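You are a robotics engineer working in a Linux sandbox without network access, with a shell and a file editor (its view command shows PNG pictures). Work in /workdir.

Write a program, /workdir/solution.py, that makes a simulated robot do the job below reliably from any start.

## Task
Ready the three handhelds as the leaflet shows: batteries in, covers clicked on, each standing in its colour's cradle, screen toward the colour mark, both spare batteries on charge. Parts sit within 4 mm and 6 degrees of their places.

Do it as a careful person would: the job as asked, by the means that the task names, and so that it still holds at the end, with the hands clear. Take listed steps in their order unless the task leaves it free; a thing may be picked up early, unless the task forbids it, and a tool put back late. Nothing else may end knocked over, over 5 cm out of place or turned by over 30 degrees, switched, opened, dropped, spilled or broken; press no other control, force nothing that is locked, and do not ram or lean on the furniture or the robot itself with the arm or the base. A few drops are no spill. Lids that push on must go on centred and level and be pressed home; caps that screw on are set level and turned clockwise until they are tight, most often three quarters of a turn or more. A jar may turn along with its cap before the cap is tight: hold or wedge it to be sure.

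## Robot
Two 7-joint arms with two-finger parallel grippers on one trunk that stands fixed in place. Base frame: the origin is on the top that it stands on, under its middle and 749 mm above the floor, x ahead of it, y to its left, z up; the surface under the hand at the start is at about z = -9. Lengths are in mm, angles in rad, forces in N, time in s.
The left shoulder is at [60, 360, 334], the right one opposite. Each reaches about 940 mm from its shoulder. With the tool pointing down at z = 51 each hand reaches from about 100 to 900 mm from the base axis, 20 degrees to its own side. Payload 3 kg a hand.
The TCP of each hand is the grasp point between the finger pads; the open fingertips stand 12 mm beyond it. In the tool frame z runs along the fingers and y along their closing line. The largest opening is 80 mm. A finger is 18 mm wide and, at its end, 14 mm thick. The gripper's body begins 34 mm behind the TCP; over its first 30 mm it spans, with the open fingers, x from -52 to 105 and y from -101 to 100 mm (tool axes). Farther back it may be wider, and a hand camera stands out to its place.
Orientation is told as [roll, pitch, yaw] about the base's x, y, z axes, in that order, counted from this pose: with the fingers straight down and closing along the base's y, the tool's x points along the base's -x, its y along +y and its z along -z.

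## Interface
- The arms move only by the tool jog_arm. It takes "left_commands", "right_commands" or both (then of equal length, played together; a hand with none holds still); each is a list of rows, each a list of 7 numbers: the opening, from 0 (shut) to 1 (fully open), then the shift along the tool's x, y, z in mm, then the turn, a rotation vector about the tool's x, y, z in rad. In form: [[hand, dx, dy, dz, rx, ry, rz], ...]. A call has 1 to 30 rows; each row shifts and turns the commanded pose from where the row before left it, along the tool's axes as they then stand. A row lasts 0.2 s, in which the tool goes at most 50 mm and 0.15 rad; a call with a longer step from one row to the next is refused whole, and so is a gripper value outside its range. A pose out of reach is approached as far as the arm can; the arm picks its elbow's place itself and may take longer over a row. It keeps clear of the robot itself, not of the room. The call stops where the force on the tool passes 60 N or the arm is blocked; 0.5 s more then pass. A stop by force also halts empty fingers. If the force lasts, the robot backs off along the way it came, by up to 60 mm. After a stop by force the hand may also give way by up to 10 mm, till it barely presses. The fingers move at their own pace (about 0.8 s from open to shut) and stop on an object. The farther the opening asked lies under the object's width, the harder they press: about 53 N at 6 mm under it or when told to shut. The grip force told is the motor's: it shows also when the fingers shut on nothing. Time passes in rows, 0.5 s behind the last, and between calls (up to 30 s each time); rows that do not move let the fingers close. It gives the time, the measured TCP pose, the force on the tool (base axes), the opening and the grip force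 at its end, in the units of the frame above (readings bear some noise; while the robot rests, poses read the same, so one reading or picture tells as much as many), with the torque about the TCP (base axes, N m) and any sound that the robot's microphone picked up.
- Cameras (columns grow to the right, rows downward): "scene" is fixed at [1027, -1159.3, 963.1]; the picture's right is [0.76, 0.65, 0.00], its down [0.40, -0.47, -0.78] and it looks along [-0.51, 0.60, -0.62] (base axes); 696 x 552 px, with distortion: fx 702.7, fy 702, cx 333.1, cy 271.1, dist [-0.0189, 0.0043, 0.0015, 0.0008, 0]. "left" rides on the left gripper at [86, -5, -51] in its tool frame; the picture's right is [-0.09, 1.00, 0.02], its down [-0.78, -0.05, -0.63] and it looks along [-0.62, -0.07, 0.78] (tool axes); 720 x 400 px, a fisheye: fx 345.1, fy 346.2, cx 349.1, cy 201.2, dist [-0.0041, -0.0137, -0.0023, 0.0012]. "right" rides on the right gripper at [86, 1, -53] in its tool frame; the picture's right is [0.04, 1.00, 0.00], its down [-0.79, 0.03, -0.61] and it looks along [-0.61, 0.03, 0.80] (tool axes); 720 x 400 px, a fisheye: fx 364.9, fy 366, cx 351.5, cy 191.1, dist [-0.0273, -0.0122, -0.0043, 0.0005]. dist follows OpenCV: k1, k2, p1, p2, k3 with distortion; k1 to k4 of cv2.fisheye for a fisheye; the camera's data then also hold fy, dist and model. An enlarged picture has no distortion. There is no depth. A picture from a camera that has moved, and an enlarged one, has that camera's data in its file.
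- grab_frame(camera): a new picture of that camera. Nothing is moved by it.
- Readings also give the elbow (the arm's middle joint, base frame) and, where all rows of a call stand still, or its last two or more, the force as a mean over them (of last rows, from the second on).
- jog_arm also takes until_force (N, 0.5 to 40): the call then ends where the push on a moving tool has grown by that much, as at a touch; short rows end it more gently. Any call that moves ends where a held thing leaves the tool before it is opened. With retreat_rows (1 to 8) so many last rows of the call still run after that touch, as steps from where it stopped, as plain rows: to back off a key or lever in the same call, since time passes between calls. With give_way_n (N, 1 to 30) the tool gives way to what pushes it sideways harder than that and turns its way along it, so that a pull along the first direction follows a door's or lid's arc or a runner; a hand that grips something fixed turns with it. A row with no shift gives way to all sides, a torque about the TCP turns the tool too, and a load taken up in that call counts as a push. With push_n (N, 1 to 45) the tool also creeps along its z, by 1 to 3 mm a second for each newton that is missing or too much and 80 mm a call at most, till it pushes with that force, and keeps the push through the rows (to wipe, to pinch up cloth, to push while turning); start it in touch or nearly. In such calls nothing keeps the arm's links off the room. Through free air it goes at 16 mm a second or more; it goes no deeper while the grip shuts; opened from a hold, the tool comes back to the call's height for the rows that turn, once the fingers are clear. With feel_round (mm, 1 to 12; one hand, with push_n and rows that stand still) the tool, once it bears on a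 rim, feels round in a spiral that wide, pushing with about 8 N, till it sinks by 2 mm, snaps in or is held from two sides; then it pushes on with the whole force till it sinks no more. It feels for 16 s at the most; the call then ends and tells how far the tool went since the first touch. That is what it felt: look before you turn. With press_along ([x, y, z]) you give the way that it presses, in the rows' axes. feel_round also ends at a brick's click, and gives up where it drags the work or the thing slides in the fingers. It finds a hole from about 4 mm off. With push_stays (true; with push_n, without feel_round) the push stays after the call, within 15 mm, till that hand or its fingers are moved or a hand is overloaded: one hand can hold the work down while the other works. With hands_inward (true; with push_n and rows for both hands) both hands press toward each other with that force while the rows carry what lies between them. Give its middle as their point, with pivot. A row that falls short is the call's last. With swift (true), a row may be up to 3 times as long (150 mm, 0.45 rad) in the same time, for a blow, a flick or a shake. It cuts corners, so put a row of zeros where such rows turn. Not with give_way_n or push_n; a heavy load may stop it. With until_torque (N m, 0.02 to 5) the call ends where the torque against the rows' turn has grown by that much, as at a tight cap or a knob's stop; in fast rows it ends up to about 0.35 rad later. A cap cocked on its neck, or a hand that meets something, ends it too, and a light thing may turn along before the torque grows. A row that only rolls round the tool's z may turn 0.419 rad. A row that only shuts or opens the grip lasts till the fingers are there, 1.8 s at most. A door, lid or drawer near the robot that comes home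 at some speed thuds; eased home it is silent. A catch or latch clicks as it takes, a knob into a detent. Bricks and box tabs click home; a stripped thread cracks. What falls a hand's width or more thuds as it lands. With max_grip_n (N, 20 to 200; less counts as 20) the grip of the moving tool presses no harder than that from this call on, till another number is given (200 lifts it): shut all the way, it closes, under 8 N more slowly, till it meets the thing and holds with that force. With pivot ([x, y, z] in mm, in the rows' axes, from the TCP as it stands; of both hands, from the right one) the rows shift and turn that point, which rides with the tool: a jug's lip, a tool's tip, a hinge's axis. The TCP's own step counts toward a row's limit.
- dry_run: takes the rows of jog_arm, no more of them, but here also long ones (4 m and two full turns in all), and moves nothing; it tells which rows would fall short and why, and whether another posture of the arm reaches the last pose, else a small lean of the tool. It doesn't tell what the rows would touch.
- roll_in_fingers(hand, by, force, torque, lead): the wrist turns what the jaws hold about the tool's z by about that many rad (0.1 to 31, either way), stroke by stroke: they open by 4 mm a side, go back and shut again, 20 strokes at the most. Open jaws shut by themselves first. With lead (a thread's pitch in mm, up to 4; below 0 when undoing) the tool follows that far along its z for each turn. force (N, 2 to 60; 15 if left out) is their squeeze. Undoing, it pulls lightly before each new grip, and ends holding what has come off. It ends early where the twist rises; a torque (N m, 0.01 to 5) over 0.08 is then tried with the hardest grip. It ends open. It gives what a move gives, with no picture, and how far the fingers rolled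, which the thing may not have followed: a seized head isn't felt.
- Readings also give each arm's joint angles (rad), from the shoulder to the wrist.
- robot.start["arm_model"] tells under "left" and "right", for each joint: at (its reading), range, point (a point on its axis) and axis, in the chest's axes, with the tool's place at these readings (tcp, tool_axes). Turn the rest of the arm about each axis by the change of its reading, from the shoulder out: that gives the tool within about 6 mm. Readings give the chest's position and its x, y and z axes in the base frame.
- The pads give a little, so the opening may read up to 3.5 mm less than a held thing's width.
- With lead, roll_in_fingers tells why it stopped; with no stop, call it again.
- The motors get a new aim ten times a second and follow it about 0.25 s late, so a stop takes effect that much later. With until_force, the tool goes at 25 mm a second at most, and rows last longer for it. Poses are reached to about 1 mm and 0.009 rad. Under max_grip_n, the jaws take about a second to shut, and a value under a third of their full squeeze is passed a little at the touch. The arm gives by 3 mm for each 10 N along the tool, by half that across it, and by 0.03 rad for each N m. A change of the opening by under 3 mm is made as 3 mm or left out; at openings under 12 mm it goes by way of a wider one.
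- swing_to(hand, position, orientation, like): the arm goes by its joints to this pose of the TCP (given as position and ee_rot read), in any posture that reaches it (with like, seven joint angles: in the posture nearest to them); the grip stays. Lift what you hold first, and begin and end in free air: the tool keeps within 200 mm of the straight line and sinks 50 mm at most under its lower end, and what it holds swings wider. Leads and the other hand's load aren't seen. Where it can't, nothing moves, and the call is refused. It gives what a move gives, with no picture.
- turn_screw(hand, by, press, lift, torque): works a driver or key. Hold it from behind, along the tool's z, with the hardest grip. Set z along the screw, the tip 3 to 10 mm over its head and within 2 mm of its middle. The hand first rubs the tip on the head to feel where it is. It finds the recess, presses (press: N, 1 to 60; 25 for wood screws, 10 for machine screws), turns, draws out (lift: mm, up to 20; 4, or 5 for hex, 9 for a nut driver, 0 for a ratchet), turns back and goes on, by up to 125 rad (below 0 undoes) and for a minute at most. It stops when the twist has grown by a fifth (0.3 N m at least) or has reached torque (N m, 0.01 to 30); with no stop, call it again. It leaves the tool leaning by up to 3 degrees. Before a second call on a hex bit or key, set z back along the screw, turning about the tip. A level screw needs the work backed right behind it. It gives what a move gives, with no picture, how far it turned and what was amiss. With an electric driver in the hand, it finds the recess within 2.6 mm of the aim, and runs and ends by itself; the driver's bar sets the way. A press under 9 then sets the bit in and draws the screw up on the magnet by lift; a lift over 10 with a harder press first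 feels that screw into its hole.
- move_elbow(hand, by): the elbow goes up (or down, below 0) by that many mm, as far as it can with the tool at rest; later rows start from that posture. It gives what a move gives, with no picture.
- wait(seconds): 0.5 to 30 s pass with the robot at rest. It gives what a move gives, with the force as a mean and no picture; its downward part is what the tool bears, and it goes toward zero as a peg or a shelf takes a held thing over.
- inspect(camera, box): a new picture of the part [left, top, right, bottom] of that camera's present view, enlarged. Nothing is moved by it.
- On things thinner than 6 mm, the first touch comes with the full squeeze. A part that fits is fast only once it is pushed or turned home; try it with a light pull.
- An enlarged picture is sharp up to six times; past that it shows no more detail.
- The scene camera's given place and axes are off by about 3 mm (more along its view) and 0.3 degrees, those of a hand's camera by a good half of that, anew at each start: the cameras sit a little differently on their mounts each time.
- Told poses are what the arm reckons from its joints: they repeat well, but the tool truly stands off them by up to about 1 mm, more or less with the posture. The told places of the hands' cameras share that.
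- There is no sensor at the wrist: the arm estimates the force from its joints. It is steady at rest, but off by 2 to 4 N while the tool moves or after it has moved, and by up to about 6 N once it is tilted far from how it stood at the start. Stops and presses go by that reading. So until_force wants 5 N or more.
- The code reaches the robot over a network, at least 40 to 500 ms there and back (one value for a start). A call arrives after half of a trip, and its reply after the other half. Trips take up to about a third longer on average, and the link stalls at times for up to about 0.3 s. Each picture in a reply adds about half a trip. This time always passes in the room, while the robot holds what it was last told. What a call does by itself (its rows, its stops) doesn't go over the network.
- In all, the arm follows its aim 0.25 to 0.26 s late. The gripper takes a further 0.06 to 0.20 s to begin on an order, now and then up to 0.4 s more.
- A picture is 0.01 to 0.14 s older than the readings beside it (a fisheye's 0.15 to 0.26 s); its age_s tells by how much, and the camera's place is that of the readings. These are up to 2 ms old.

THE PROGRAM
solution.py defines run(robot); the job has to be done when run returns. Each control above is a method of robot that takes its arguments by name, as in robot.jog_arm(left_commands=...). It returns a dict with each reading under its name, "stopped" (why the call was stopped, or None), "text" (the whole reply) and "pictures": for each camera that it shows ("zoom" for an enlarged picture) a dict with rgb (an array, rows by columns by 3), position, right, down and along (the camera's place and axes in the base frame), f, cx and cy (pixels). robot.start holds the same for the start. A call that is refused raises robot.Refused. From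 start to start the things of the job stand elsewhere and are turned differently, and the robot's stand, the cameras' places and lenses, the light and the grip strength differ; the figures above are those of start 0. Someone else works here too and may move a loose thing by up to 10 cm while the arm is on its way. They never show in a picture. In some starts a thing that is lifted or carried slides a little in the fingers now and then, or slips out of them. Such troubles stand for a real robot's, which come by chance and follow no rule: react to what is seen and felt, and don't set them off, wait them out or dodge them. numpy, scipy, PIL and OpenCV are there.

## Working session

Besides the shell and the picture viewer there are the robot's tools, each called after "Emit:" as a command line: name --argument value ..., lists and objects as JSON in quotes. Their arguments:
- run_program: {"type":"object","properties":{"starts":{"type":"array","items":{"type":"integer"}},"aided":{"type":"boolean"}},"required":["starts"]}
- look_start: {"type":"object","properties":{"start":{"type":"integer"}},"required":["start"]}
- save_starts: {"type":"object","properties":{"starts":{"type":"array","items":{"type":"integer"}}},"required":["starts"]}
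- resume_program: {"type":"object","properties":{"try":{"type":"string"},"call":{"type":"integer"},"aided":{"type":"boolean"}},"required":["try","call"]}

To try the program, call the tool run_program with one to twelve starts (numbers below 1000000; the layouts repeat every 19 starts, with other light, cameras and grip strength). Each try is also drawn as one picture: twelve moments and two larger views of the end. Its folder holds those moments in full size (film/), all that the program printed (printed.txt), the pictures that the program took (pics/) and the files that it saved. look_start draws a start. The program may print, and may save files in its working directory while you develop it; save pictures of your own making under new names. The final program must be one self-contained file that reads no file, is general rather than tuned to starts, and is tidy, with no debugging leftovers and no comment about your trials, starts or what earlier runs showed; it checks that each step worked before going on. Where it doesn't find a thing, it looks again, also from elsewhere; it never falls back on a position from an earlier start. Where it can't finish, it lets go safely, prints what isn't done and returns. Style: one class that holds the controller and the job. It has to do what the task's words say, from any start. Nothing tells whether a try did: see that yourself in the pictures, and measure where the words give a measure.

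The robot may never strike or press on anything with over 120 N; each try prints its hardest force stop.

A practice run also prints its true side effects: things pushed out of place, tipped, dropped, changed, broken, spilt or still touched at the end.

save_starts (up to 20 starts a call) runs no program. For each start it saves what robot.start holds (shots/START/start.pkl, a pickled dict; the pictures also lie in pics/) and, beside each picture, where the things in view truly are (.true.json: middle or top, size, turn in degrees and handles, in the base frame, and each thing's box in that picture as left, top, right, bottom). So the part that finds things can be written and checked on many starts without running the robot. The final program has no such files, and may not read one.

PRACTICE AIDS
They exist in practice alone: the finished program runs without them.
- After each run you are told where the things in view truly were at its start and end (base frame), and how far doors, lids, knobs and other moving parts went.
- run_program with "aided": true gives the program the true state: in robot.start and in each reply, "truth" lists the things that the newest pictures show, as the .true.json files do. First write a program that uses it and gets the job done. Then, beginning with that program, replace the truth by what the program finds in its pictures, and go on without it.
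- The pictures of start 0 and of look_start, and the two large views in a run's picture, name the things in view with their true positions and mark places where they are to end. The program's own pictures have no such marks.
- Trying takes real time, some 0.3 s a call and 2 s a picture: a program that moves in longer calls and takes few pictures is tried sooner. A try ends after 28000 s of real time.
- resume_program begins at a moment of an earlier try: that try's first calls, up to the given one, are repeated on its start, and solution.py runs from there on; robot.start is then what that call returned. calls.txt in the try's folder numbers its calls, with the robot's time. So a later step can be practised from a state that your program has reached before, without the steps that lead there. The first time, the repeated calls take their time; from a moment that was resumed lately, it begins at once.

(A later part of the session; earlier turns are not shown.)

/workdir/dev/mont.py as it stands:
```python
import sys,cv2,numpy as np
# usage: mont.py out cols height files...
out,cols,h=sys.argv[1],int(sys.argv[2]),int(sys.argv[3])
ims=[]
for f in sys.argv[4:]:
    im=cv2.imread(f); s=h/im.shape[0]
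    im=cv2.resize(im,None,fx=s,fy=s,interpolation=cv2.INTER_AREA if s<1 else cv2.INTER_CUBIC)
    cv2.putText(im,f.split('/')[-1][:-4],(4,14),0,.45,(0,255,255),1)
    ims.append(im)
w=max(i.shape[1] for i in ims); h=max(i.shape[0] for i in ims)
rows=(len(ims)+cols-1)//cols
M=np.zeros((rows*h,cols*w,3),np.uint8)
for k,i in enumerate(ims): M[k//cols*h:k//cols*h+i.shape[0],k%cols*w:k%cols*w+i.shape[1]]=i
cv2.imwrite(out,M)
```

```bash
cd /workdir && ls runs | head -20; ls runs/001*/pics | head -50; ls shots | head -50
```

```text
003_start16
004_start0
006_start0
007_start0
008_start0
009_start0
010_start0
011_start0
011_start5
012_start1
012_start16
013_start5
014_start5
015_start5
016_start3
016_start9
017_start9
018_start14
018_start4
018_start6
0
1
10
11
12
13
14
15
16
17
18
19
2
20
21
22
23
24
25
26
27
28
29
3
30
31
32
33
34
35
36
37
38
4
5
6
7
8
9ls: cannot access 'runs/001*/pics': No such file or directory
```

```bash
cd /workdir; grep -n -i "leaflet" solution.py
```

```text
724:        self.walls, self.leaflet = [], []
853:        blocks = [block(frame(), (-2e3, -2e3, -500), (2e3, 2e3, self.table)), *STAND, *self.walls, *self.leaflet]
893:        tall = self.leaflet + [hull_of(part) for part in self.placed() if part.pose[2, 0] > 0.9]
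1062:        self.leaflet = [block(pose @ frame((45, 0, 0), turn(1, 0.55)), (0, -450, 0), (150, 450, 380))]  # until measured
1070:        self.measure_leaflet()
1124:    def measure_leaflet(self):
1125:        """Finds the plane and the extent of the leaflet's print from two pictures taken side by side."""
1150:            self.leaflet = [block(sheet, (low[0], -500, -200), (high[0], high[1], 3))]
```

```bash
cd /workdir && ls runs/003_start16/pics runs/004_start0/pics | head -80; grep -n "def " solution.py | sed -n 1,220p
```

```text
runs/003_start16/pics:
000_left.json
000_left.png
000_right.json
000_right.png
000_scene.json
000_scene.png
001_zoom.json
001_zoom.png
002_zoom.json
002_zoom.png
003_zoom.json
003_zoom.png
004_zoom.json
004_zoom.png
005_zoom.json
005_zoom.png
006_zoom.json
006_zoom.png
007_zoom.json
007_zoom.png
008_zoom.json
008_zoom.png
009_zoom.json
009_zoom.png
010_zoom.json
010_zoom.png
011_zoom.json
011_zoom.png
012_zoom.json
012_zoom.png

runs/004_start0/pics:
000_left.json
000_left.png
000_right.json
000_right.png
000_scene.json
000_scene.png
001_zoom.json
001_zoom.png
002_zoom.json
002_zoom.png
007_zoom.json
007_zoom.png
010_zoom.json
010_zoom.png
012_zoom.json
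012_zoom.png
013_zoom.json
013_zoom.png
014_right.json
014_right.png
107:def turn(axis, angle):
119:def frame(position=(0.0, 0.0, 0.0), rotation=None):
127:def inverse(pose):
131:def carry(pose, points):
136:def raised(pose, height):
140:def rotvec(matrix):
144:def spin(vector):
148:def unit(vectors):
152:def gap(first, second):
158:def lies_over(pose, other):
163:def circle(middle, radius, count=8):
167:def block(pose, low, high):
173:def clearance(centres, radii, blocks):
183:def ball_gap(first, first_radii, second, second_radii):
204:def link_frames(hand, joints):
220:def tool_pose(hand, joints):
225:def solve_arm(hand, pose, limits):
253:def shape_of(kind, colour=None, y=0.0, z=0.0):
259:def new_thing(kind, colour=None, scale=1.0, pose=None):
272:def possible_docks():
281:def altered(thing, **changes):
285:def among(thing, others):
289:def bounds(thing):
295:def middle_of(thing):
299:def points_of(thing, pose, spacing=30):
305:def hull_of(thing, margin=0.0):
310:def blocks_of(thing, colours=COLOURS):
315:def grounded(part, rotation):
322:def rests(part):
328:def is_upside_down(part):
332:def lying_frame(part):
337:def level_frame(part):
344:def upended(spreads, pose):
350:def width_of(part, grasp):
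355:def grasp_at(x, pitch=0.0, yaw=0.0, floor=2.0):
361:def landing_grasp(part, pose):
376:def touch_on(part, rotation):
386:def level_grasps():
391:def upright_grasps(part):
400:def carrying_grasps(part):
415:def pinches(part):
421:def pushes_along(part, way, floor):
431:def shove_path(part, contact, shift):
439:def camera_pose(lens):
443:def project(lens, camera, points):
462:def sample(image, pixels):
468:def tone(rgb):
473:def entry(low, high, eye, ways):
481:def hidden(eye, points, blocks):
490:def veil(eye, pose, half):
495:def outline(shape, own, eye, spacing):
526:def find_edges(view, thing, reach, blocks=()):
565:def edge_errors(edges, pose, scale):
571:def settle(errors, start, spreads, tolerance, rounds=4):
585:def fit(thing, views, spreads, reaches, blocks=()):
593:    def placed(values):
596:    def errors(values):
611:def best_fit(fits):
615:def colour_maps(view, corner, counts, height, cell):
630:def top_points(thing, rest):
647:def spot(thing, view, rest, middle, radius, most):
680:def new_view(picture, camera, blocks=()):
688:def stereo_points(views, plane, size):
712:    def __init__(self, robot):
733:    def call(self, control, **arguments):
743:    def tool(self, hand):
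748:    def joints(self, hand):
751:    def force(self, hand):
754:    def held(self, *hands):
757:    def loose_parts(self):
760:    def fallen_parts(self):
765:    def glide(self, hand, *targets, step=25.0, rest=0, **options):
794:    def point_reached(self, hand, poses):
803:    def grip(self, hand, opening, **options):
809:    def swing(self, hand, goal):
822:    def swing_leg(self, hand, begin, end):
844:    def park(self, hand):
851:    def obstacles(self, *ignored):
856:    def obstacles_at(self, part, host):
860:    def placed(self, *ignored):
865:    def hulls(self, *ignored):
870:    def tool_balls(self, hand, opening, load=None):
879:    def body_balls(self, hand, joints, tool_balls):
886:    def arm_gap(self, hand, joints, tool_balls, blocks, other_joints):
898:    def travel_gap(self, hand, joints):
905:    def find_way(self, hand, goal):
913:        def farthest(begin, end):
919:        def detour(posture, upward):
944:    def shorten(self, hand, way, is_clear):
946:        def length(way):
962:    def postures(self, hand, poses, tool_balls, blocks, least_room):
983:    def go(self, hand, poses, blocks):
995:    def view(self, camera, points=None):
1011:    def start_view(self, camera):
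1014:    def robot_blocks(self):
1027:    def screens(self, thing, view, *ignored):
1037:    def look_at(self, point, distance, hands=tuple(SIDE), yaws=(0, 1.57, -1.57), tilts=(0.5, 0.1)):
1054:    def get_bearings(self):
1072:    def find_dock(self):
1074:        def views():
1093:    def calibrate(self, hand):
1103:    def measure_dock(self):
1124:    def measure_leaflet(self):
1153:    def search(self, view, middle, radius):
1167:    def sightings(self, part, view, middle, radius):
1172:        def add(pose, resting):
1193:    def examine(self, part, glimpses):
1206:    def room_around(self, part, pose):
1213:    def find_missing(self):
1239:    def measure(self, thing, view, spreads=SEEN_CLOSELY, ignored=(), guesses=()):
1253:    def measure_load(self, part, view=None):
1263:    def confirm(self, part, hand):
1272:    def review(self, view, middle, *ignored):
1287:    def reach_cost(self, hand, poses, balls, blocks, margin, lenient=False):
1302:    def opening_for(self, part, hand, grasp):
1306:        def room(opening):
1312:    def pick_cost(self, part, hand, grasp, lenient=False):
1318:    def put_cost(self, part, hand, grasp, host, seat, lenient=False):
1325:    def ways_into(self, order, load=None):
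1334:    def candidates(self, order):
1339:    def choose(self, orders):
1354:    def make_room(self, orders, needed=()):
1377:    def touches(self, part, contacts, opening):
1385:    def shove_best(self, part, plans):
1396:    def tip_over(self, part):
1404:    def shove_out(self, part):
1408:        def room(shift):
1411:        def ease(shift):
1429:    def prospect(self, part, orders):
1435:        def cost():
1442:    def free_spots(self, part, avoided=()):
1453:    def moves_of(self, part, steps, avoided):
1477:    def relocate(self, parts, steps=([],), avoided=()):
1488:    def lower(self, hand, goal, clear, tip=(0, 0, 0)):
1497:    def rise(self, hand, height=HOVER):
1501:    def check_grip(self, part):
1508:    def reach_down(self, part, hand, grasp):
1516:    def pick(self, part, hand, grasp):
1532:    def rear_up(self, part):
1544:    def lift(self, part):
1557:    def release(self, part):
1564:    def lay_down(self, part, pose):
1589:    def shove(self, part, hand, contact, opening, shift):
1604:    def align(self, part, host, seat):
1630:    def enter(self, part, host, seat, depth):
1650:    def press(self, hand, force):
1663:    def press_on_top(self, hand, part, home, force):
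1678:    def is_home(self, hand, part, host, seat, felt):
1702:    def insert(self, part, host, seat, depth):
1715:    def secure(self, hand, part, host, seat, felt):
1730:    def recover(self):
1750:    def list_steps(self):
1762:        def order(name, parts, host, seats, depth):
1766:        def lying(height):
1769:        def standing(part, y, turned=np.eye(4)):
1782:    def turning_order(self, part):
1787:        def can_go_on(pose):
1798:    def advance(self, step):
1821:    def press_in_fallen(self, step):
1838:    def tick_off(self, step, order, part, seat):
1845:    def do_steps(self):
1853:    def check_dock(self):
1868:    def persist(self, action, *arguments):
1883:    def withdraw(self):
1897:    def run(self):
1912:def run(robot):
```

```bash
cd /workdir && python3 dev/mont.py dev/a.png 4 380 runs/003_start16/pics/00[1-9]_zoom.png runs/003_start16/pics/01[0-2]_zoom.png; sed -n 1745,1913p solution.py
```

```text
                    self.review(self.view("scene", circle(middle, 260)), middle)
                    self.review(self.view(hand), middle)

    # ------------------------------------------------------------ the job

    def list_steps(self):
        """Lists the parts, and the steps in their order.

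        A step is a list of orders. An order names a seat in a host, and the parts that may fill it.
        """
        scale = self.dock.scale
        handhelds = [new_thing("handheld", colour, scale) for colour in BODY_COLOURS]
        batteries = [new_thing("battery", scale=scale) for _ in range(5)]
        covers = [new_thing("cover", scale=scale) for _ in range(3)]
        self.parts = handhelds + batteries + covers
        upright, half_turn = turn(1, -np.pi / 2) @ turn(0, np.pi), frame(rotation=turn(2, np.pi))

        def order(name, parts, host, seats, depth):
            grasps = upright_grasps(parts[0]) if host is self.dock else level_grasps()
            return SimpleNamespace(name=name, parts=parts, grasps=grasps, host=host, seats=seats, depth=depth * scale)

        def lying(height):
            return frame((0, 0, height * scale))

        def standing(part, y, turned=np.eye(4)):
            foot, thickness = bounds(part)[0][0], part.shape[0][6] * scale
            return frame(np.array((0, y, DOCK_SEAT)) * scale) @ turned @ frame((-thickness / 2, 0, -foot), upright)

        self.steps = [
            [order(f"the {host.name}'s battery", batteries, host, [lying(BATTERY_SEAT)], 10) for host in handhelds],
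            [order(f"the {host.name}'s cover", covers, host, [lying(COVER_SEAT), lying(COVER_SEAT) @ half_turn], 8)
             for host in handhelds],
            [order(f"the {part.name} in its cradle", [part], self.dock,
                   [standing(part, self.dock.cradles[part.colour])], 27) for part in handhelds],
            [order("a spare battery on charge", batteries, self.dock,
                   [standing(batteries[0], y), standing(batteries[0], y, half_turn)], 27) for y in SLOTS]]

    def turning_order(self, part):
        """An order to stand an upside-down part on the table.

        A cover is to lean, so that it comes down right side up. Anything else has to stand where a hand gets behind it.
        """
        def can_go_on(pose):
            costs = (self.pick_cost(altered(part, pose=pose), hand, upright_grasps(part)[0]) for hand in SIDE)
            return part.kind == "cover" or min(costs) < 3

        standing = grounded(part, turn(1, (0.17 if part.kind == "cover" else 0) - np.pi / 2))
        seats = list(itertools.islice(filter(can_go_on, (place @ standing for place in self.free_spots(part))), 80))
        if not seats:
            raise Setback(f"there is no room to turn the {part.name} over")
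        return SimpleNamespace(name="turning over", parts=[part], grasps=lying_frame(part) @ upright_grasps(part),
                               host=altered(new_thing("tabletop", pose=frame()), found=True), seats=seats)

    def advance(self, step):
        """Fills one order of a step, or moves a part so that one can be filled."""
        self.find_missing()
        load = self.held(*SIDE)
        if self.fallen_parts():
            if load or not self.press_in_fallen(step):
                self.make_room([], self.fallen_parts())
            return
        overturned = [part for part in ([load] if load else self.loose_parts()) if is_upside_down(part)]
        orders = [self.turning_order(overturned[0])] if overturned else [order for order in step if order.host.found]
        plan = self.choose(orders)
        if not plan:
            self.make_room(orders)
            return
        order, seat, part, hand, grasp = plan
        if not part.hand:
            self.pick(part, hand, grasp)
        if overturned:
            self.lay_down(part, seat)
        else:
            self.insert(part, order.host, seat, order.depth)
            self.tick_off(step, order, part, seat)

    def press_in_fallen(self, step):
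        """Presses home a part that has fallen squarely into a seat of this step. Returns whether there was one."""
        for part, order in itertools.product(self.fallen_parts(), step):
            seats = [seat for seat in order.seats if order.host.found and among(part, order.parts)
                     and lies_over(part.pose, order.host.pose @ seat)]
            ways = self.ways_into(altered(order, seats=seats)) if seats else []
            if ways:
                _, hand, grasp, seat = min(ways, key=lambda way: way[0])
                goal = order.host.pose @ seat @ grasp
                self.go(hand, [raised(goal, HOVER), goal], self.obstacles(part, order.host))
                self.grip(hand, FULL_OPENING, rest=2)
                self.snapped = False
                self.secure(hand, part, order.host, seat, False)
                self.tick_off(step, order, part, seat)
                return True
        return False

    def tick_off(self, step, order, part, seat):
        """Strikes a filled order from its step."""
        step[:] = [other for other in step if other is not order]
        self.self_gap = SELF_GAP
        if order.host is self.dock:
            self.docked.append((step, order, part, seat))

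    def do_steps(self):
        for step in self.steps:
            for _ in range(8 * len(step)):
                if step:
                    self.persist(self.advance, step)
            if step:
                raise Setback("moving the parts about doesn't help")

    def check_dock(self):
        """Looks at the dock and reopens the orders whose parts no longer stand true. Returns whether all do."""
        hand = self.look_at(carry(self.dock.pose, (0, -70, 80)), 290, yaws=(0,), tilts=(0.4, 0.2, 0))
        self.measure(self.dock, self.view(hand, points_of(self.dock, self.dock.pose)), FIXED)
        for step, order, part, seat in self.docked:
            view = self.view(hand, points_of(part, part.pose))
            seen = fit(part, [view], LEANING, (10, 6, 3, 1.5, 0.8), self.hulls(part) + [hull_of(self.dock, 1)])
            lean = np.linalg.norm(carry(seen.pose - self.dock.pose @ seat, bounds(part)[1] * (1, 0, 0.5))[:2])
            askew = seen.support > 0.7 and part.kind == "handheld" and lean > 6
            if seen.coverage > 0.2 and (askew or seen.support < 0.3):
                part.pose, part.done, part.found = seen.pose, False, askew
                step.append(order)
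        self.docked = [entry for entry in self.docked if entry[2].done]
        return not any(self.steps)

    def persist(self, action, *arguments):
        """Does something, trying again after each setback, but keeping away from where setbacks recur."""
        places = []
        for _ in range(12):
            try:
                return action(*arguments)
            except Setback as setback:
                print(f"Trying again, as {setback}.")
                for hand, aim in self.aim.items():
                    if sum(gap(aim, place)[0] < 10 for place in places) > 1:
                        self.shunned[hand].append(aim)
                reason, places = str(setback), [*places, *self.aim.values()]
                self.recover()
        raise Setback(reason)

    def withdraw(self):
        """Sets down what a hand still holds, and takes both arms out of the way."""
        for hand in SIDE:
            with suppress(Setback):
                if self.held(hand):
                    self.relocate([self.held(hand)])
            with suppress(Setback):
                if self.held(hand):
                    self.glide(hand, raised(self.aim[hand], self.table - self.aim[hand][2, 3]), until_force=8)
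                    self.release(self.held(hand))
        for hand in SIDE:
            with suppress(Setback):
                self.park(hand)

    def run(self):
        try:
            self.persist(self.get_bearings)
            self.list_steps()
            self.do_steps()
            for _ in range(2):
                if self.persist(self.check_dock):
                    break
                self.do_steps()
        except Exception as trouble:  # whatever ends the job early, the hands still let go safely
            left = [order.name for step in self.steps for order in step] if self.steps else ["the whole job"]
            print(f"Stopped: {trouble}. Not done: {', '.join(left) or 'the last check of the dock'}.")
        self.withdraw()


def run(robot):
    HandheldJob(robot).run()
```

View /workdir/dev/a.png

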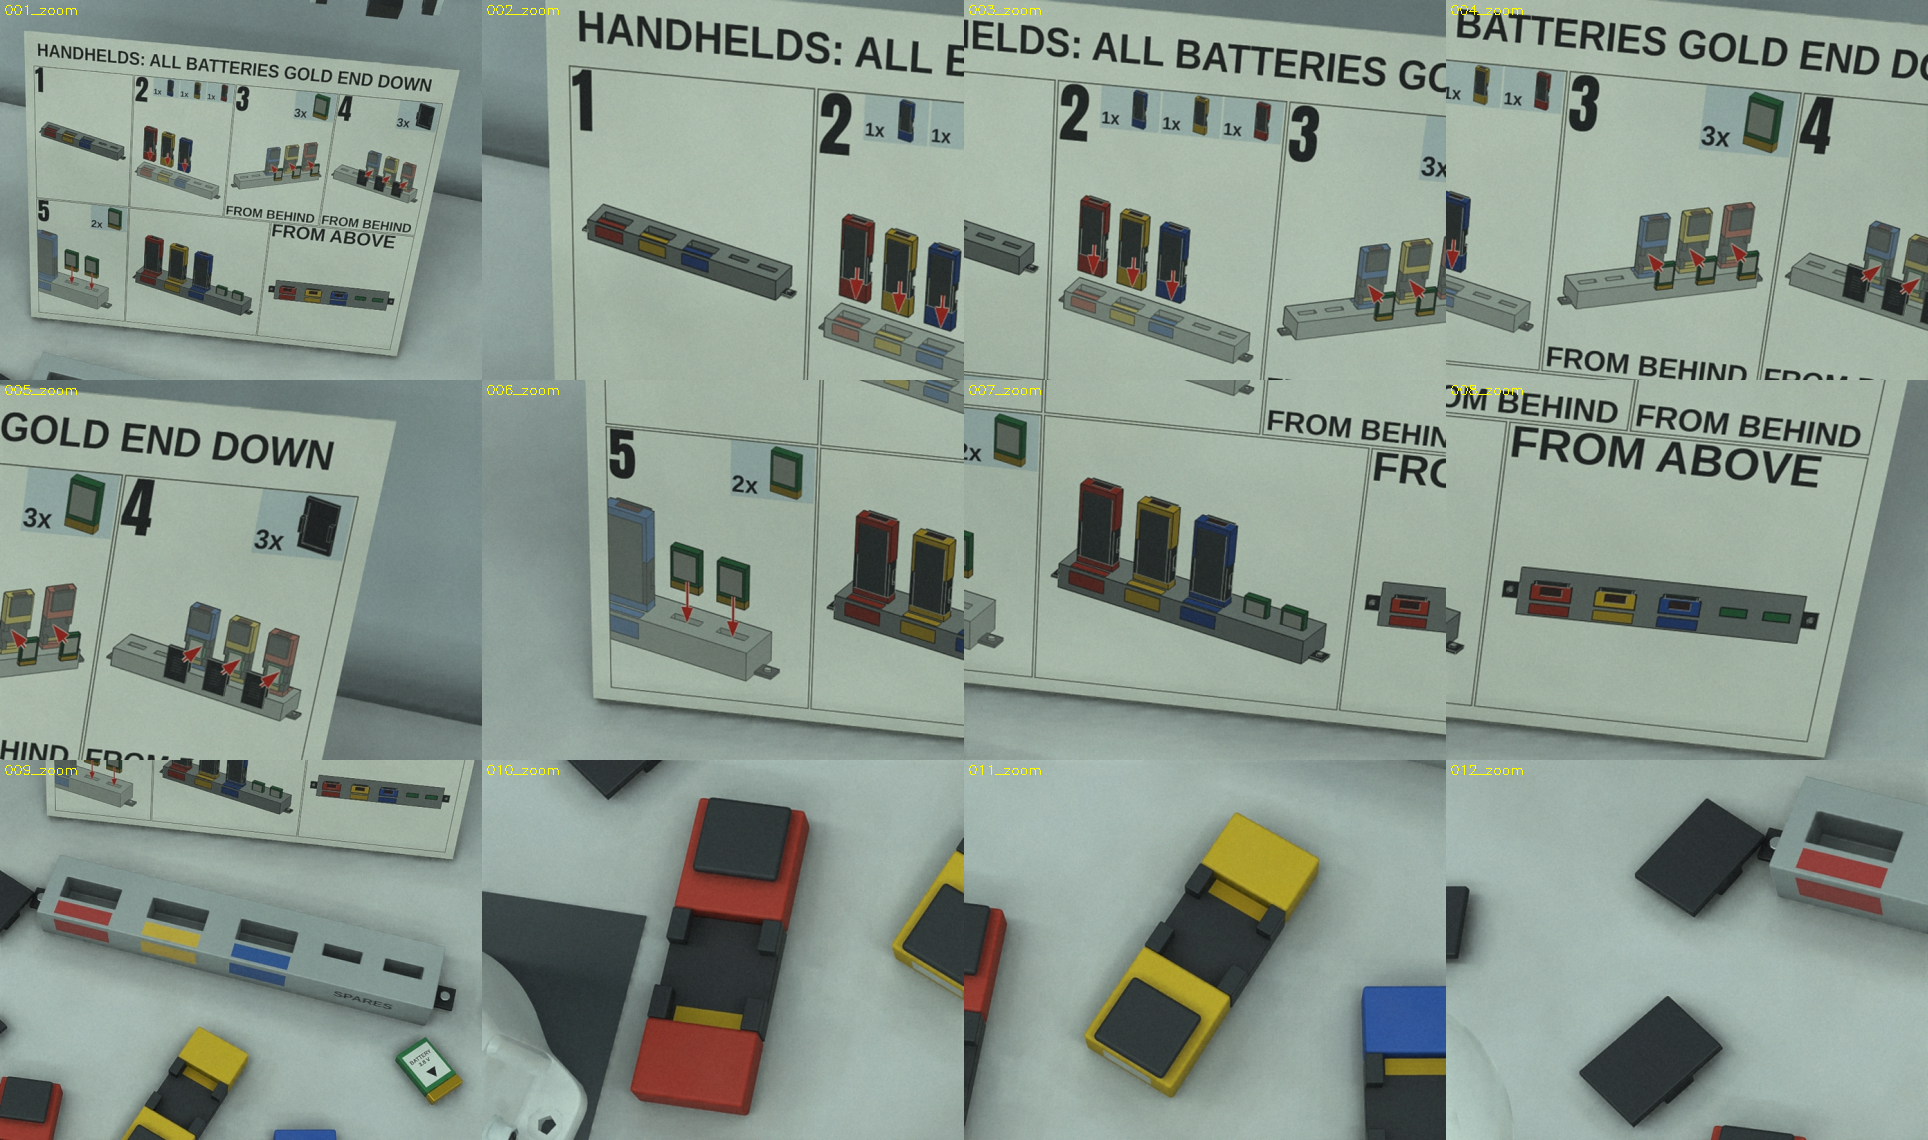

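Emit:
run_program --starts '[222,223,224,225,226,227,229,230,231,232]'

```text
start 222: the program ran to its end; ended at 824 s after 500 calls; force stops 0; side effects: none; picture: runs/046_start222/film.png
truly, at the start (base frame, mm): red handheld middle [291.0, -164.0, 14.0], turned -105.0 degrees; battery middle [465.0, -377.0, 5.0], turned -135.0 degrees; yellow handheld middle [267.0, 14.0, 14.0], turned 71.0 degrees; battery middle [319.0, -340.0, 5.0], turned -65.0 degrees; blue handheld middle [168.0, 206.0, 14.0], turned 135.0 degrees; battery middle [210.0, -278.0, 5.0], turned -13.0 degrees; battery middle [113.0, -231.0, 5.0], turned 105.0 degrees; battery middle [412.0, -297.0, 5.0], turned -121.0 degrees; battery cover middle [300.0, 252.0, 6.0], turned 174.0 degrees; battery cover middle [257.0, 386.0, 6.0], turned -155.0 degrees; battery cover middle [365.0, 426.0, 6.0], turned -156.0 degrees; leaflet middle [616.0, -102.0, 128.0], turned -96.0 degrees
truly, at the end (base frame, mm): red handheld middle [456.0, 172.0, 95.0], turned 86.0 degrees; yellow handheld middle [448.0, 74.0, 95.0], turned 85.0 degrees; blue handheld middle [440.0, -22.0, 95.0], turned 85.0 degrees; battery middle [427.0, -168.0, 42.0], turned -94.0 degrees; battery middle [432.0, -102.0, 42.0], turned -95.0 degrees; battery cover middle [448.0, -23.0, 83.0], turned -95.0 degrees; battery cover middle [455.0, 74.0, 83.0], turned -95.0 degrees; battery cover middle [464.0, 172.0, 83.0], turned 86.0 degrees
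Trying again, as the yellow handheld isn't in the fingers.

start 223: the program ran to its end; ended at 827 s after 474 calls; force stops 0; side effects: none; picture: runs/046_start223/film.png
truly, at the start (base frame, mm): red handheld middle [248.0, 383.0, 12.0], turned 99.0 degrees; battery middle [199.0, 490.0, 4.0], turned 119.0 degrees; yellow handheld middle [54.0, 143.0, 12.0], turned 121.0 degrees; battery middle [248.0, 83.0, 4.0], turned -42.0 degrees; blue handheld middle [244.0, 298.0, 12.0], turned -75.0 degrees; battery middle [106.0, -35.0, 4.0], turned -66.0 degrees; battery middle [212.0, -135.0, 4.0], turned 168.0 degrees; battery middle [286.0, -44.0, 4.0], turned -158.0 degrees; battery cover middle [397.0, -99.0, 5.0], turned -40.0 degrees; battery cover middle [364.0, 643.0, 5.0], turned 124.0 degrees; battery cover middle [79.0, 564.0, 5.0], turned 34.0 degrees; leaflet middle [559.0, 310.0, 141.0], turned -90.0 degrees
truly, at the end (base frame, mm): red handheld middle [387.0, 449.0, 93.0], turned 90.0 degrees; battery middle [386.0, 113.0, 40.0], turned -90.0 degrees; yellow handheld middle [387.0, 353.0, 93.0], turned 90.0 degrees; blue handheld middle [388.0, 257.0, 93.0], turned 90.0 degrees; battery middle [386.0, 176.0, 40.0], turned -90.0 degrees; battery cover middle [395.0, 353.0, 80.0], turned -90.0 degrees; battery cover middle [395.0, 449.0, 80.0], turned 90.0 degrees; battery cover middle [395.0, 257.0, 80.0], turned -90.0 degrees
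Trying again, as the fingers missed the cover.

start 224: the program ran to its end; ended at 886 s after 496 calls; force stops 0; side effects: none; picture: runs/046_start224/film.png
truly, at the start (base frame, mm): red handheld middle [248.0, 15.0, 5.0], turned -104.0 degrees; battery middle [350.0, 391.0, -3.0], turned -150.0 degrees; yellow handheld middle [247.0, 258.0, 5.0], turned -85.0 degrees; battery middle [348.0, -223.0, -3.0], turned -32.0 degrees; blue handheld middle [182.0, 125.0, 5.0], turned -84.0 degrees; battery middle [200.0, -115.0, -3.0], turned 128.0 degrees; battery middle [476.0, -207.0, -3.0], turned 149.0 degrees; battery middle [173.0, 595.0, -3.0], turned -107.0 degrees; battery cover middle [310.0, 120.0, -2.0], turned -162.0 degrees; battery cover middle [236.0, 418.0, -2.0], turned -7.0 degrees; battery cover middle [353.0, -101.0, -2.0], turned -179.0 degrees; leaflet middle [682.0, 250.0, 119.0], turned -84.0 degrees
truly, at the end (base frame, mm): red handheld middle [420.0, 293.0, 82.0], turned 90.0 degrees; battery middle [417.0, 35.0, 32.0], turned 90.0 degrees; yellow handheld middle [420.0, 202.0, 82.0], turned 90.0 degrees; blue handheld middle [419.0, 110.0, 82.0], turned 90.0 degrees; battery middle [416.0, -27.0, 32.0], turned 90.0 degrees; battery cover middle [426.0, 110.0, 70.0], turned 90.0 degrees; battery cover middle [428.0, 202.0, 70.0], turned 90.0 degrees; battery cover middle [428.0, 293.0, 70.0], turned -90.0 degrees
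Trying again, as the yellow handheld doesn't lie as expected.

start 225: the program ran to its end; ended at 867 s after 468 calls; force stops 0; side effects: none; picture: runs/046_start225/film.png
truly, at the start (base frame, mm): red handheld middle [143.0, 217.0, 13.0], turned -89.0 degrees; battery middle [108.0, -187.0, 5.0], turned -163.0 degrees; yellow handheld middle [214.0, 83.0, 13.0], turned 67.0 degrees; battery middle [287.0, -135.0, 5.0], turned -47.0 degrees; blue handheld middle [135.0, -41.0, 13.0], turned 99.0 degrees; battery middle [-14.0, -216.0, 5.0], turned -4.0 degrees; battery middle [464.0, -234.0, 5.0], turned -9.0 degrees; battery middle [366.0, -212.0, 5.0], turned -121.0 degrees; battery cover middle [394.0, 298.0, 6.0], turned -117.0 degrees; battery cover middle [254.0, 294.0, 6.0], turned 55.0 degrees; battery cover middle [321.0, 465.0, 6.0], turned -171.0 degrees; leaflet middle [611.0, 66.0, 131.0], turned -89.0 degrees
truly, at the end (base frame, mm): red handheld middle [409.0, 200.0, 86.0], turned 84.0 degrees; battery middle [370.0, -100.0, 38.0], turned 83.0 degrees; yellow handheld middle [399.0, 115.0, 86.0], turned 84.0 degrees; blue handheld middle [389.0, 29.0, 86.0], turned 83.0 degrees; battery middle [377.0, -42.0, 38.0], turned 83.0 degrees; battery cover middle [396.0, 28.0, 75.0], turned 83.0 degrees
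Trying again, as the right arm finds no clear way.
Trying again, as the left arm finds no clear way.

start 226: the program ran to its end; ended at 875 s after 516 calls; force stops 1, the hardest at 60 N; side effects: none; picture: runs/046_start226/film.png
truly, at the start (base frame, mm): red handheld middle [290.0, 54.0, 6.0], turned -98.0 degrees; battery middle [392.0, 326.0, -2.0], turned -146.0 degrees; yellow handheld middle [209.0, -139.0, 6.0], turned -157.0 degrees; battery middle [275.0, -307.0, -2.0], turned -75.0 degrees; blue handheld middle [267.0, 176.0, 6.0], turned -119.0 degrees; battery middle [495.0, -204.0, -2.0], turned 13.0 degrees; battery middle [183.0, -332.0, -2.0], turned 54.0 degrees; battery cover middle [0.0, 180.0, -1.0], turned 111.0 degrees; battery cover middle [200.0, 501.0, -1.0], turned 99.0 degrees; battery cover middle [458.0, -287.0, -1.0], turned 84.0 degrees; leaflet middle [614.0, 90.0, 128.0], turned -96.0 degrees
truly, at the end (base frame, mm): red handheld middle [406.0, 210.0, 83.0], turned 94.0 degrees; yellow handheld middle [412.0, 119.0, 83.0], turned 94.0 degrees; blue handheld middle [418.0, 29.0, 83.0], turned 94.0 degrees; battery middle [424.0, -108.0, 33.0], turned -86.0 degrees; battery middle [420.0, -48.0, 33.0], turned -86.0 degrees; battery cover middle [425.0, 29.0, 71.0], turned 94.0 degrees; battery cover middle [413.0, 211.0, 71.0], turned 94.0 degrees
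Trying again, as the left arm was stopped on its way.

start 227: the program ran to its end; ended at 1004 s after 564 calls; force stops 0; side effects: none; picture: runs/046_start227/film.png
truly, at the start (base frame, mm): red handheld middle [244.0, 321.0, 11.0], turned 142.0 degrees; battery middle [152.0, 646.0, 3.0], turned 88.0 degrees; yellow handheld middle [256.0, 85.0, 11.0], turned 114.0 degrees; battery middle [97.0, 47.0, 3.0], turned 107.0 degrees; blue handheld middle [283.0, 210.0, 11.0], turned -77.0 degrees; battery middle [231.0, -189.0, 3.0], turned 138.0 degrees; battery middle [107.0, 244.0, 3.0], turned 167.0 degrees; battery middle [301.0, -98.0, 3.0], turned -151.0 degrees; battery cover middle [386.0, -198.0, 4.0], turned -76.0 degrees; battery cover middle [244.0, 520.0, 4.0], turned -62.0 degrees; battery cover middle [88.0, -195.0, 4.0], turned 145.0 degrees; leaflet middle [586.0, 239.0, 120.0], turned -92.0 degrees
truly, at the end (base frame, mm): red handheld middle [391.0, 353.0, 83.0], turned 96.0 degrees; yellow handheld middle [399.0, 267.0, 83.0], turned 96.0 degrees; battery middle [412.0, 109.0, 36.0], turned -85.0 degrees; blue handheld middle [407.0, 181.0, 83.0], turned 95.0 degrees; battery middle [417.0, 52.0, 36.0], turned -84.0 degrees; battery cover middle [406.0, 268.0, 72.0], turned -84.0 degrees; battery cover middle [414.0, 182.0, 72.0], turned -85.0 degrees

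start 229: the program ran to its end; ended at 1061 s after 514 calls; force stops 0; side effects: none; picture: runs/046_start229/film.png
truly, at the start (base frame, mm): red handheld middle [301.0, -186.0, 8.0], turned 89.0 degrees; battery middle [255.0, -102.0, -1.0], turned 44.0 degrees; yellow handheld middle [280.0, 11.0, 8.0], turned -74.0 degrees; battery middle [325.0, -399.0, -1.0], turned 36.0 degrees; blue handheld middle [248.0, -274.0, 8.0], turned 83.0 degrees; battery middle [437.0, -641.0, -1.0], turned 16.0 degrees; battery middle [455.0, -522.0, -1.0], turned 26.0 degrees; battery middle [403.0, 219.0, -1.0], turned 124.0 degrees; battery cover middle [132.0, 219.0, 0.0], turned 101.0 degrees; battery cover middle [112.0, 70.0, 0.0], turned 59.0 degrees; battery cover middle [362.0, -522.0, 0.0], turned -166.0 degrees; leaflet middle [629.0, -261.0, 125.0], turned -79.0 degrees
truly, at the end (base frame, mm): red handheld middle [421.0, 6.0, 89.0], turned 92.0 degrees; yellow handheld middle [425.0, -90.0, 89.0], turned 92.0 degrees; battery middle [433.0, -330.0, 36.0], turned -88.0 degrees; blue handheld middle [429.0, -186.0, 89.0], turned 92.0 degrees; battery middle [430.0, -265.0, 36.0], turned -88.0 degrees; battery cover middle [437.0, -186.0, 76.0], turned 92.0 degrees; battery cover middle [429.0, 7.0, 76.0], turned -88.0 degrees; battery cover middle [433.0, -89.0, 76.0], turned -88.0 degrees
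Trying again, as the cover or a part near it has been moved.

start 230: the program ran to its end; ended at 959 s after 551 calls; force stops 0; side effects: none; picture: runs/046_start230/film.png
truly, at the start (base frame, mm): red handheld middle [218.0, -123.0, 11.0], turned 83.0 degrees; battery middle [237.0, -614.0, 3.0], turned -142.0 degrees; yellow handheld middle [296.0, -333.0, 11.0], turned -6.0 degrees; battery middle [147.0, -510.0, 3.0], turned -123.0 degrees; blue handheld middle [197.0, -46.0, 11.0], turned -97.0 degrees; battery middle [236.0, -494.0, 3.0], turned -117.0 degrees; battery middle [296.0, 302.0, 3.0], turned -140.0 degrees; battery middle [142.0, -226.0, 3.0], turned 30.0 degrees; battery cover middle [326.0, 111.0, 4.0], turned 50.0 degrees; battery cover middle [458.0, -496.0, 4.0], turned 167.0 degrees; battery cover middle [142.0, 99.0, 4.0], turned 58.0 degrees; leaflet middle [605.0, -30.0, 131.0], turned -96.0 degrees
truly, at the end (base frame, mm): red handheld middle [415.0, -4.0, 88.0], turned 87.0 degrees; yellow handheld middle [409.0, -96.0, 88.0], turned 87.0 degrees; battery middle [395.0, -323.0, 37.0], turned 87.0 degrees; blue handheld middle [405.0, -187.0, 88.0], turned 87.0 degrees; battery middle [398.0, -263.0, 37.0], turned 87.0 degrees; battery cover middle [412.0, -187.0, 76.0], turned -93.0 degrees
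Trying again, as the cover can't go in as it is held.
Trying again, as the right arm finds no clear way.
Trying again, as the fingers missed the battery.
Trying again, as the battery isn't in the fingers.

start 231: the program ran to its end; ended at 665 s after 417 calls; force stops 0; side effects: none; picture: runs/046_start231/film.png
truly, at the start (base frame, mm): red handheld middle [140.0, 1.0, 10.0], turned 2.0 degrees; battery middle [302.0, -241.0, 2.0], turned 115.0 degrees; yellow handheld middle [200.0, -140.0, 10.0], turned 91.0 degrees; battery middle [237.0, -358.0, 2.0], turned 173.0 degrees; blue handheld middle [293.0, 31.0, 10.0], turned -87.0 degrees; battery middle [341.0, -98.0, 2.0], turned -24.0 degrees; battery middle [296.0, 224.0, 2.0], turned 1.0 degrees; battery middle [411.0, -466.0, 2.0], turned 66.0 degrees; battery cover middle [415.0, 354.0, 3.0], turned 77.0 degrees; battery cover middle [200.0, 133.0, 3.0], turned 38.0 degrees; battery cover middle [399.0, -323.0, 3.0], turned 85.0 degrees; leaflet middle [655.0, 71.0, 139.0], turned -93.0 degrees
truly, at the end (base frame, mm): red handheld middle [422.0, 115.0, 87.0], turned 92.0 degrees; yellow handheld middle [427.0, 26.0, 87.0], turned 93.0 degrees; battery middle [431.0, -142.0, 37.0], turned -88.0 degrees; blue handheld middle [431.0, -65.0, 87.0], turned 93.0 degrees; battery middle [434.0, -203.0, 37.0], turned -88.0 degrees; battery cover middle [438.0, -65.0, 75.0], turned -87.0 degrees; battery cover middle [434.0, 26.0, 75.0], turned 93.0 degrees

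start 232: the program ran to its end; ended at 806 s after 485 calls; force stops 0; side effects: none; picture: runs/046_start232/film.png
truly, at the start (base frame, mm): red handheld middle [254.0, 194.0, 3.0], turned 74.0 degrees; battery middle [293.0, -124.0, -4.0], turned 178.0 degrees; yellow handheld middle [160.0, 57.0, 3.0], turned 85.0 degrees; battery middle [297.0, 74.0, -4.0], turned 173.0 degrees; blue handheld middle [265.0, 283.0, 3.0], turned -107.0 degrees; battery middle [251.0, -211.0, -4.0], turned -61.0 degrees; battery middle [506.0, -120.0, -4.0], turned 66.0 degrees; battery cover middle [354.0, 426.0, -3.0], turned 17.0 degrees; battery cover middle [208.0, 487.0, -3.0], turned -96.0 degrees; battery cover middle [249.0, 662.0, -3.0], turned -101.0 degrees; leaflet middle [597.0, 116.0, 113.0], turned -79.0 degrees
truly, at the end (base frame, mm): red handheld middle [401.0, 314.0, 74.0], turned 92.0 degrees; yellow handheld middle [403.0, 229.0, 74.0], turned 91.0 degrees; blue handheld middle [405.0, 145.0, 74.0], turned 91.0 degrees; battery middle [405.0, 76.0, 27.0], turned -89.0 degrees; battery middle [406.0, 20.0, 27.0], turned -89.0 degrees; battery cover middle [412.0, 145.0, 63.0], turned 91.0 degrees
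Trying again, as the cover or a part near it has been moved.
```

```bash
cd /workdir && md5sum solution.py runs/046_start222/solution.py && files=""; for d in runs/046_*; do files="$files $(ls $d/pics/*zoom.png | sort -V | tail -6 | head -1)"; done; python3 dev/mont.py dev/a.png 4 460 $files; grep -l Stopped runs/04[56]_*/printed.txt; head -5 runs/046_start226/calls.txt; grep -n -i "stop" runs/046_start226/calls.txt | head
```

```text
0f7714f4a9d8c56e13155f7ebc5308fe  solution.py
0f7714f4a9d8c56e13155f7ebc5308fe  runs/046_start222/solution.py
1 1.8 s jog_arm
2 3.8 s jog_arm
3 12.4 s swing_to
4 14.1 s swing_to
5 15.4 s wait
```

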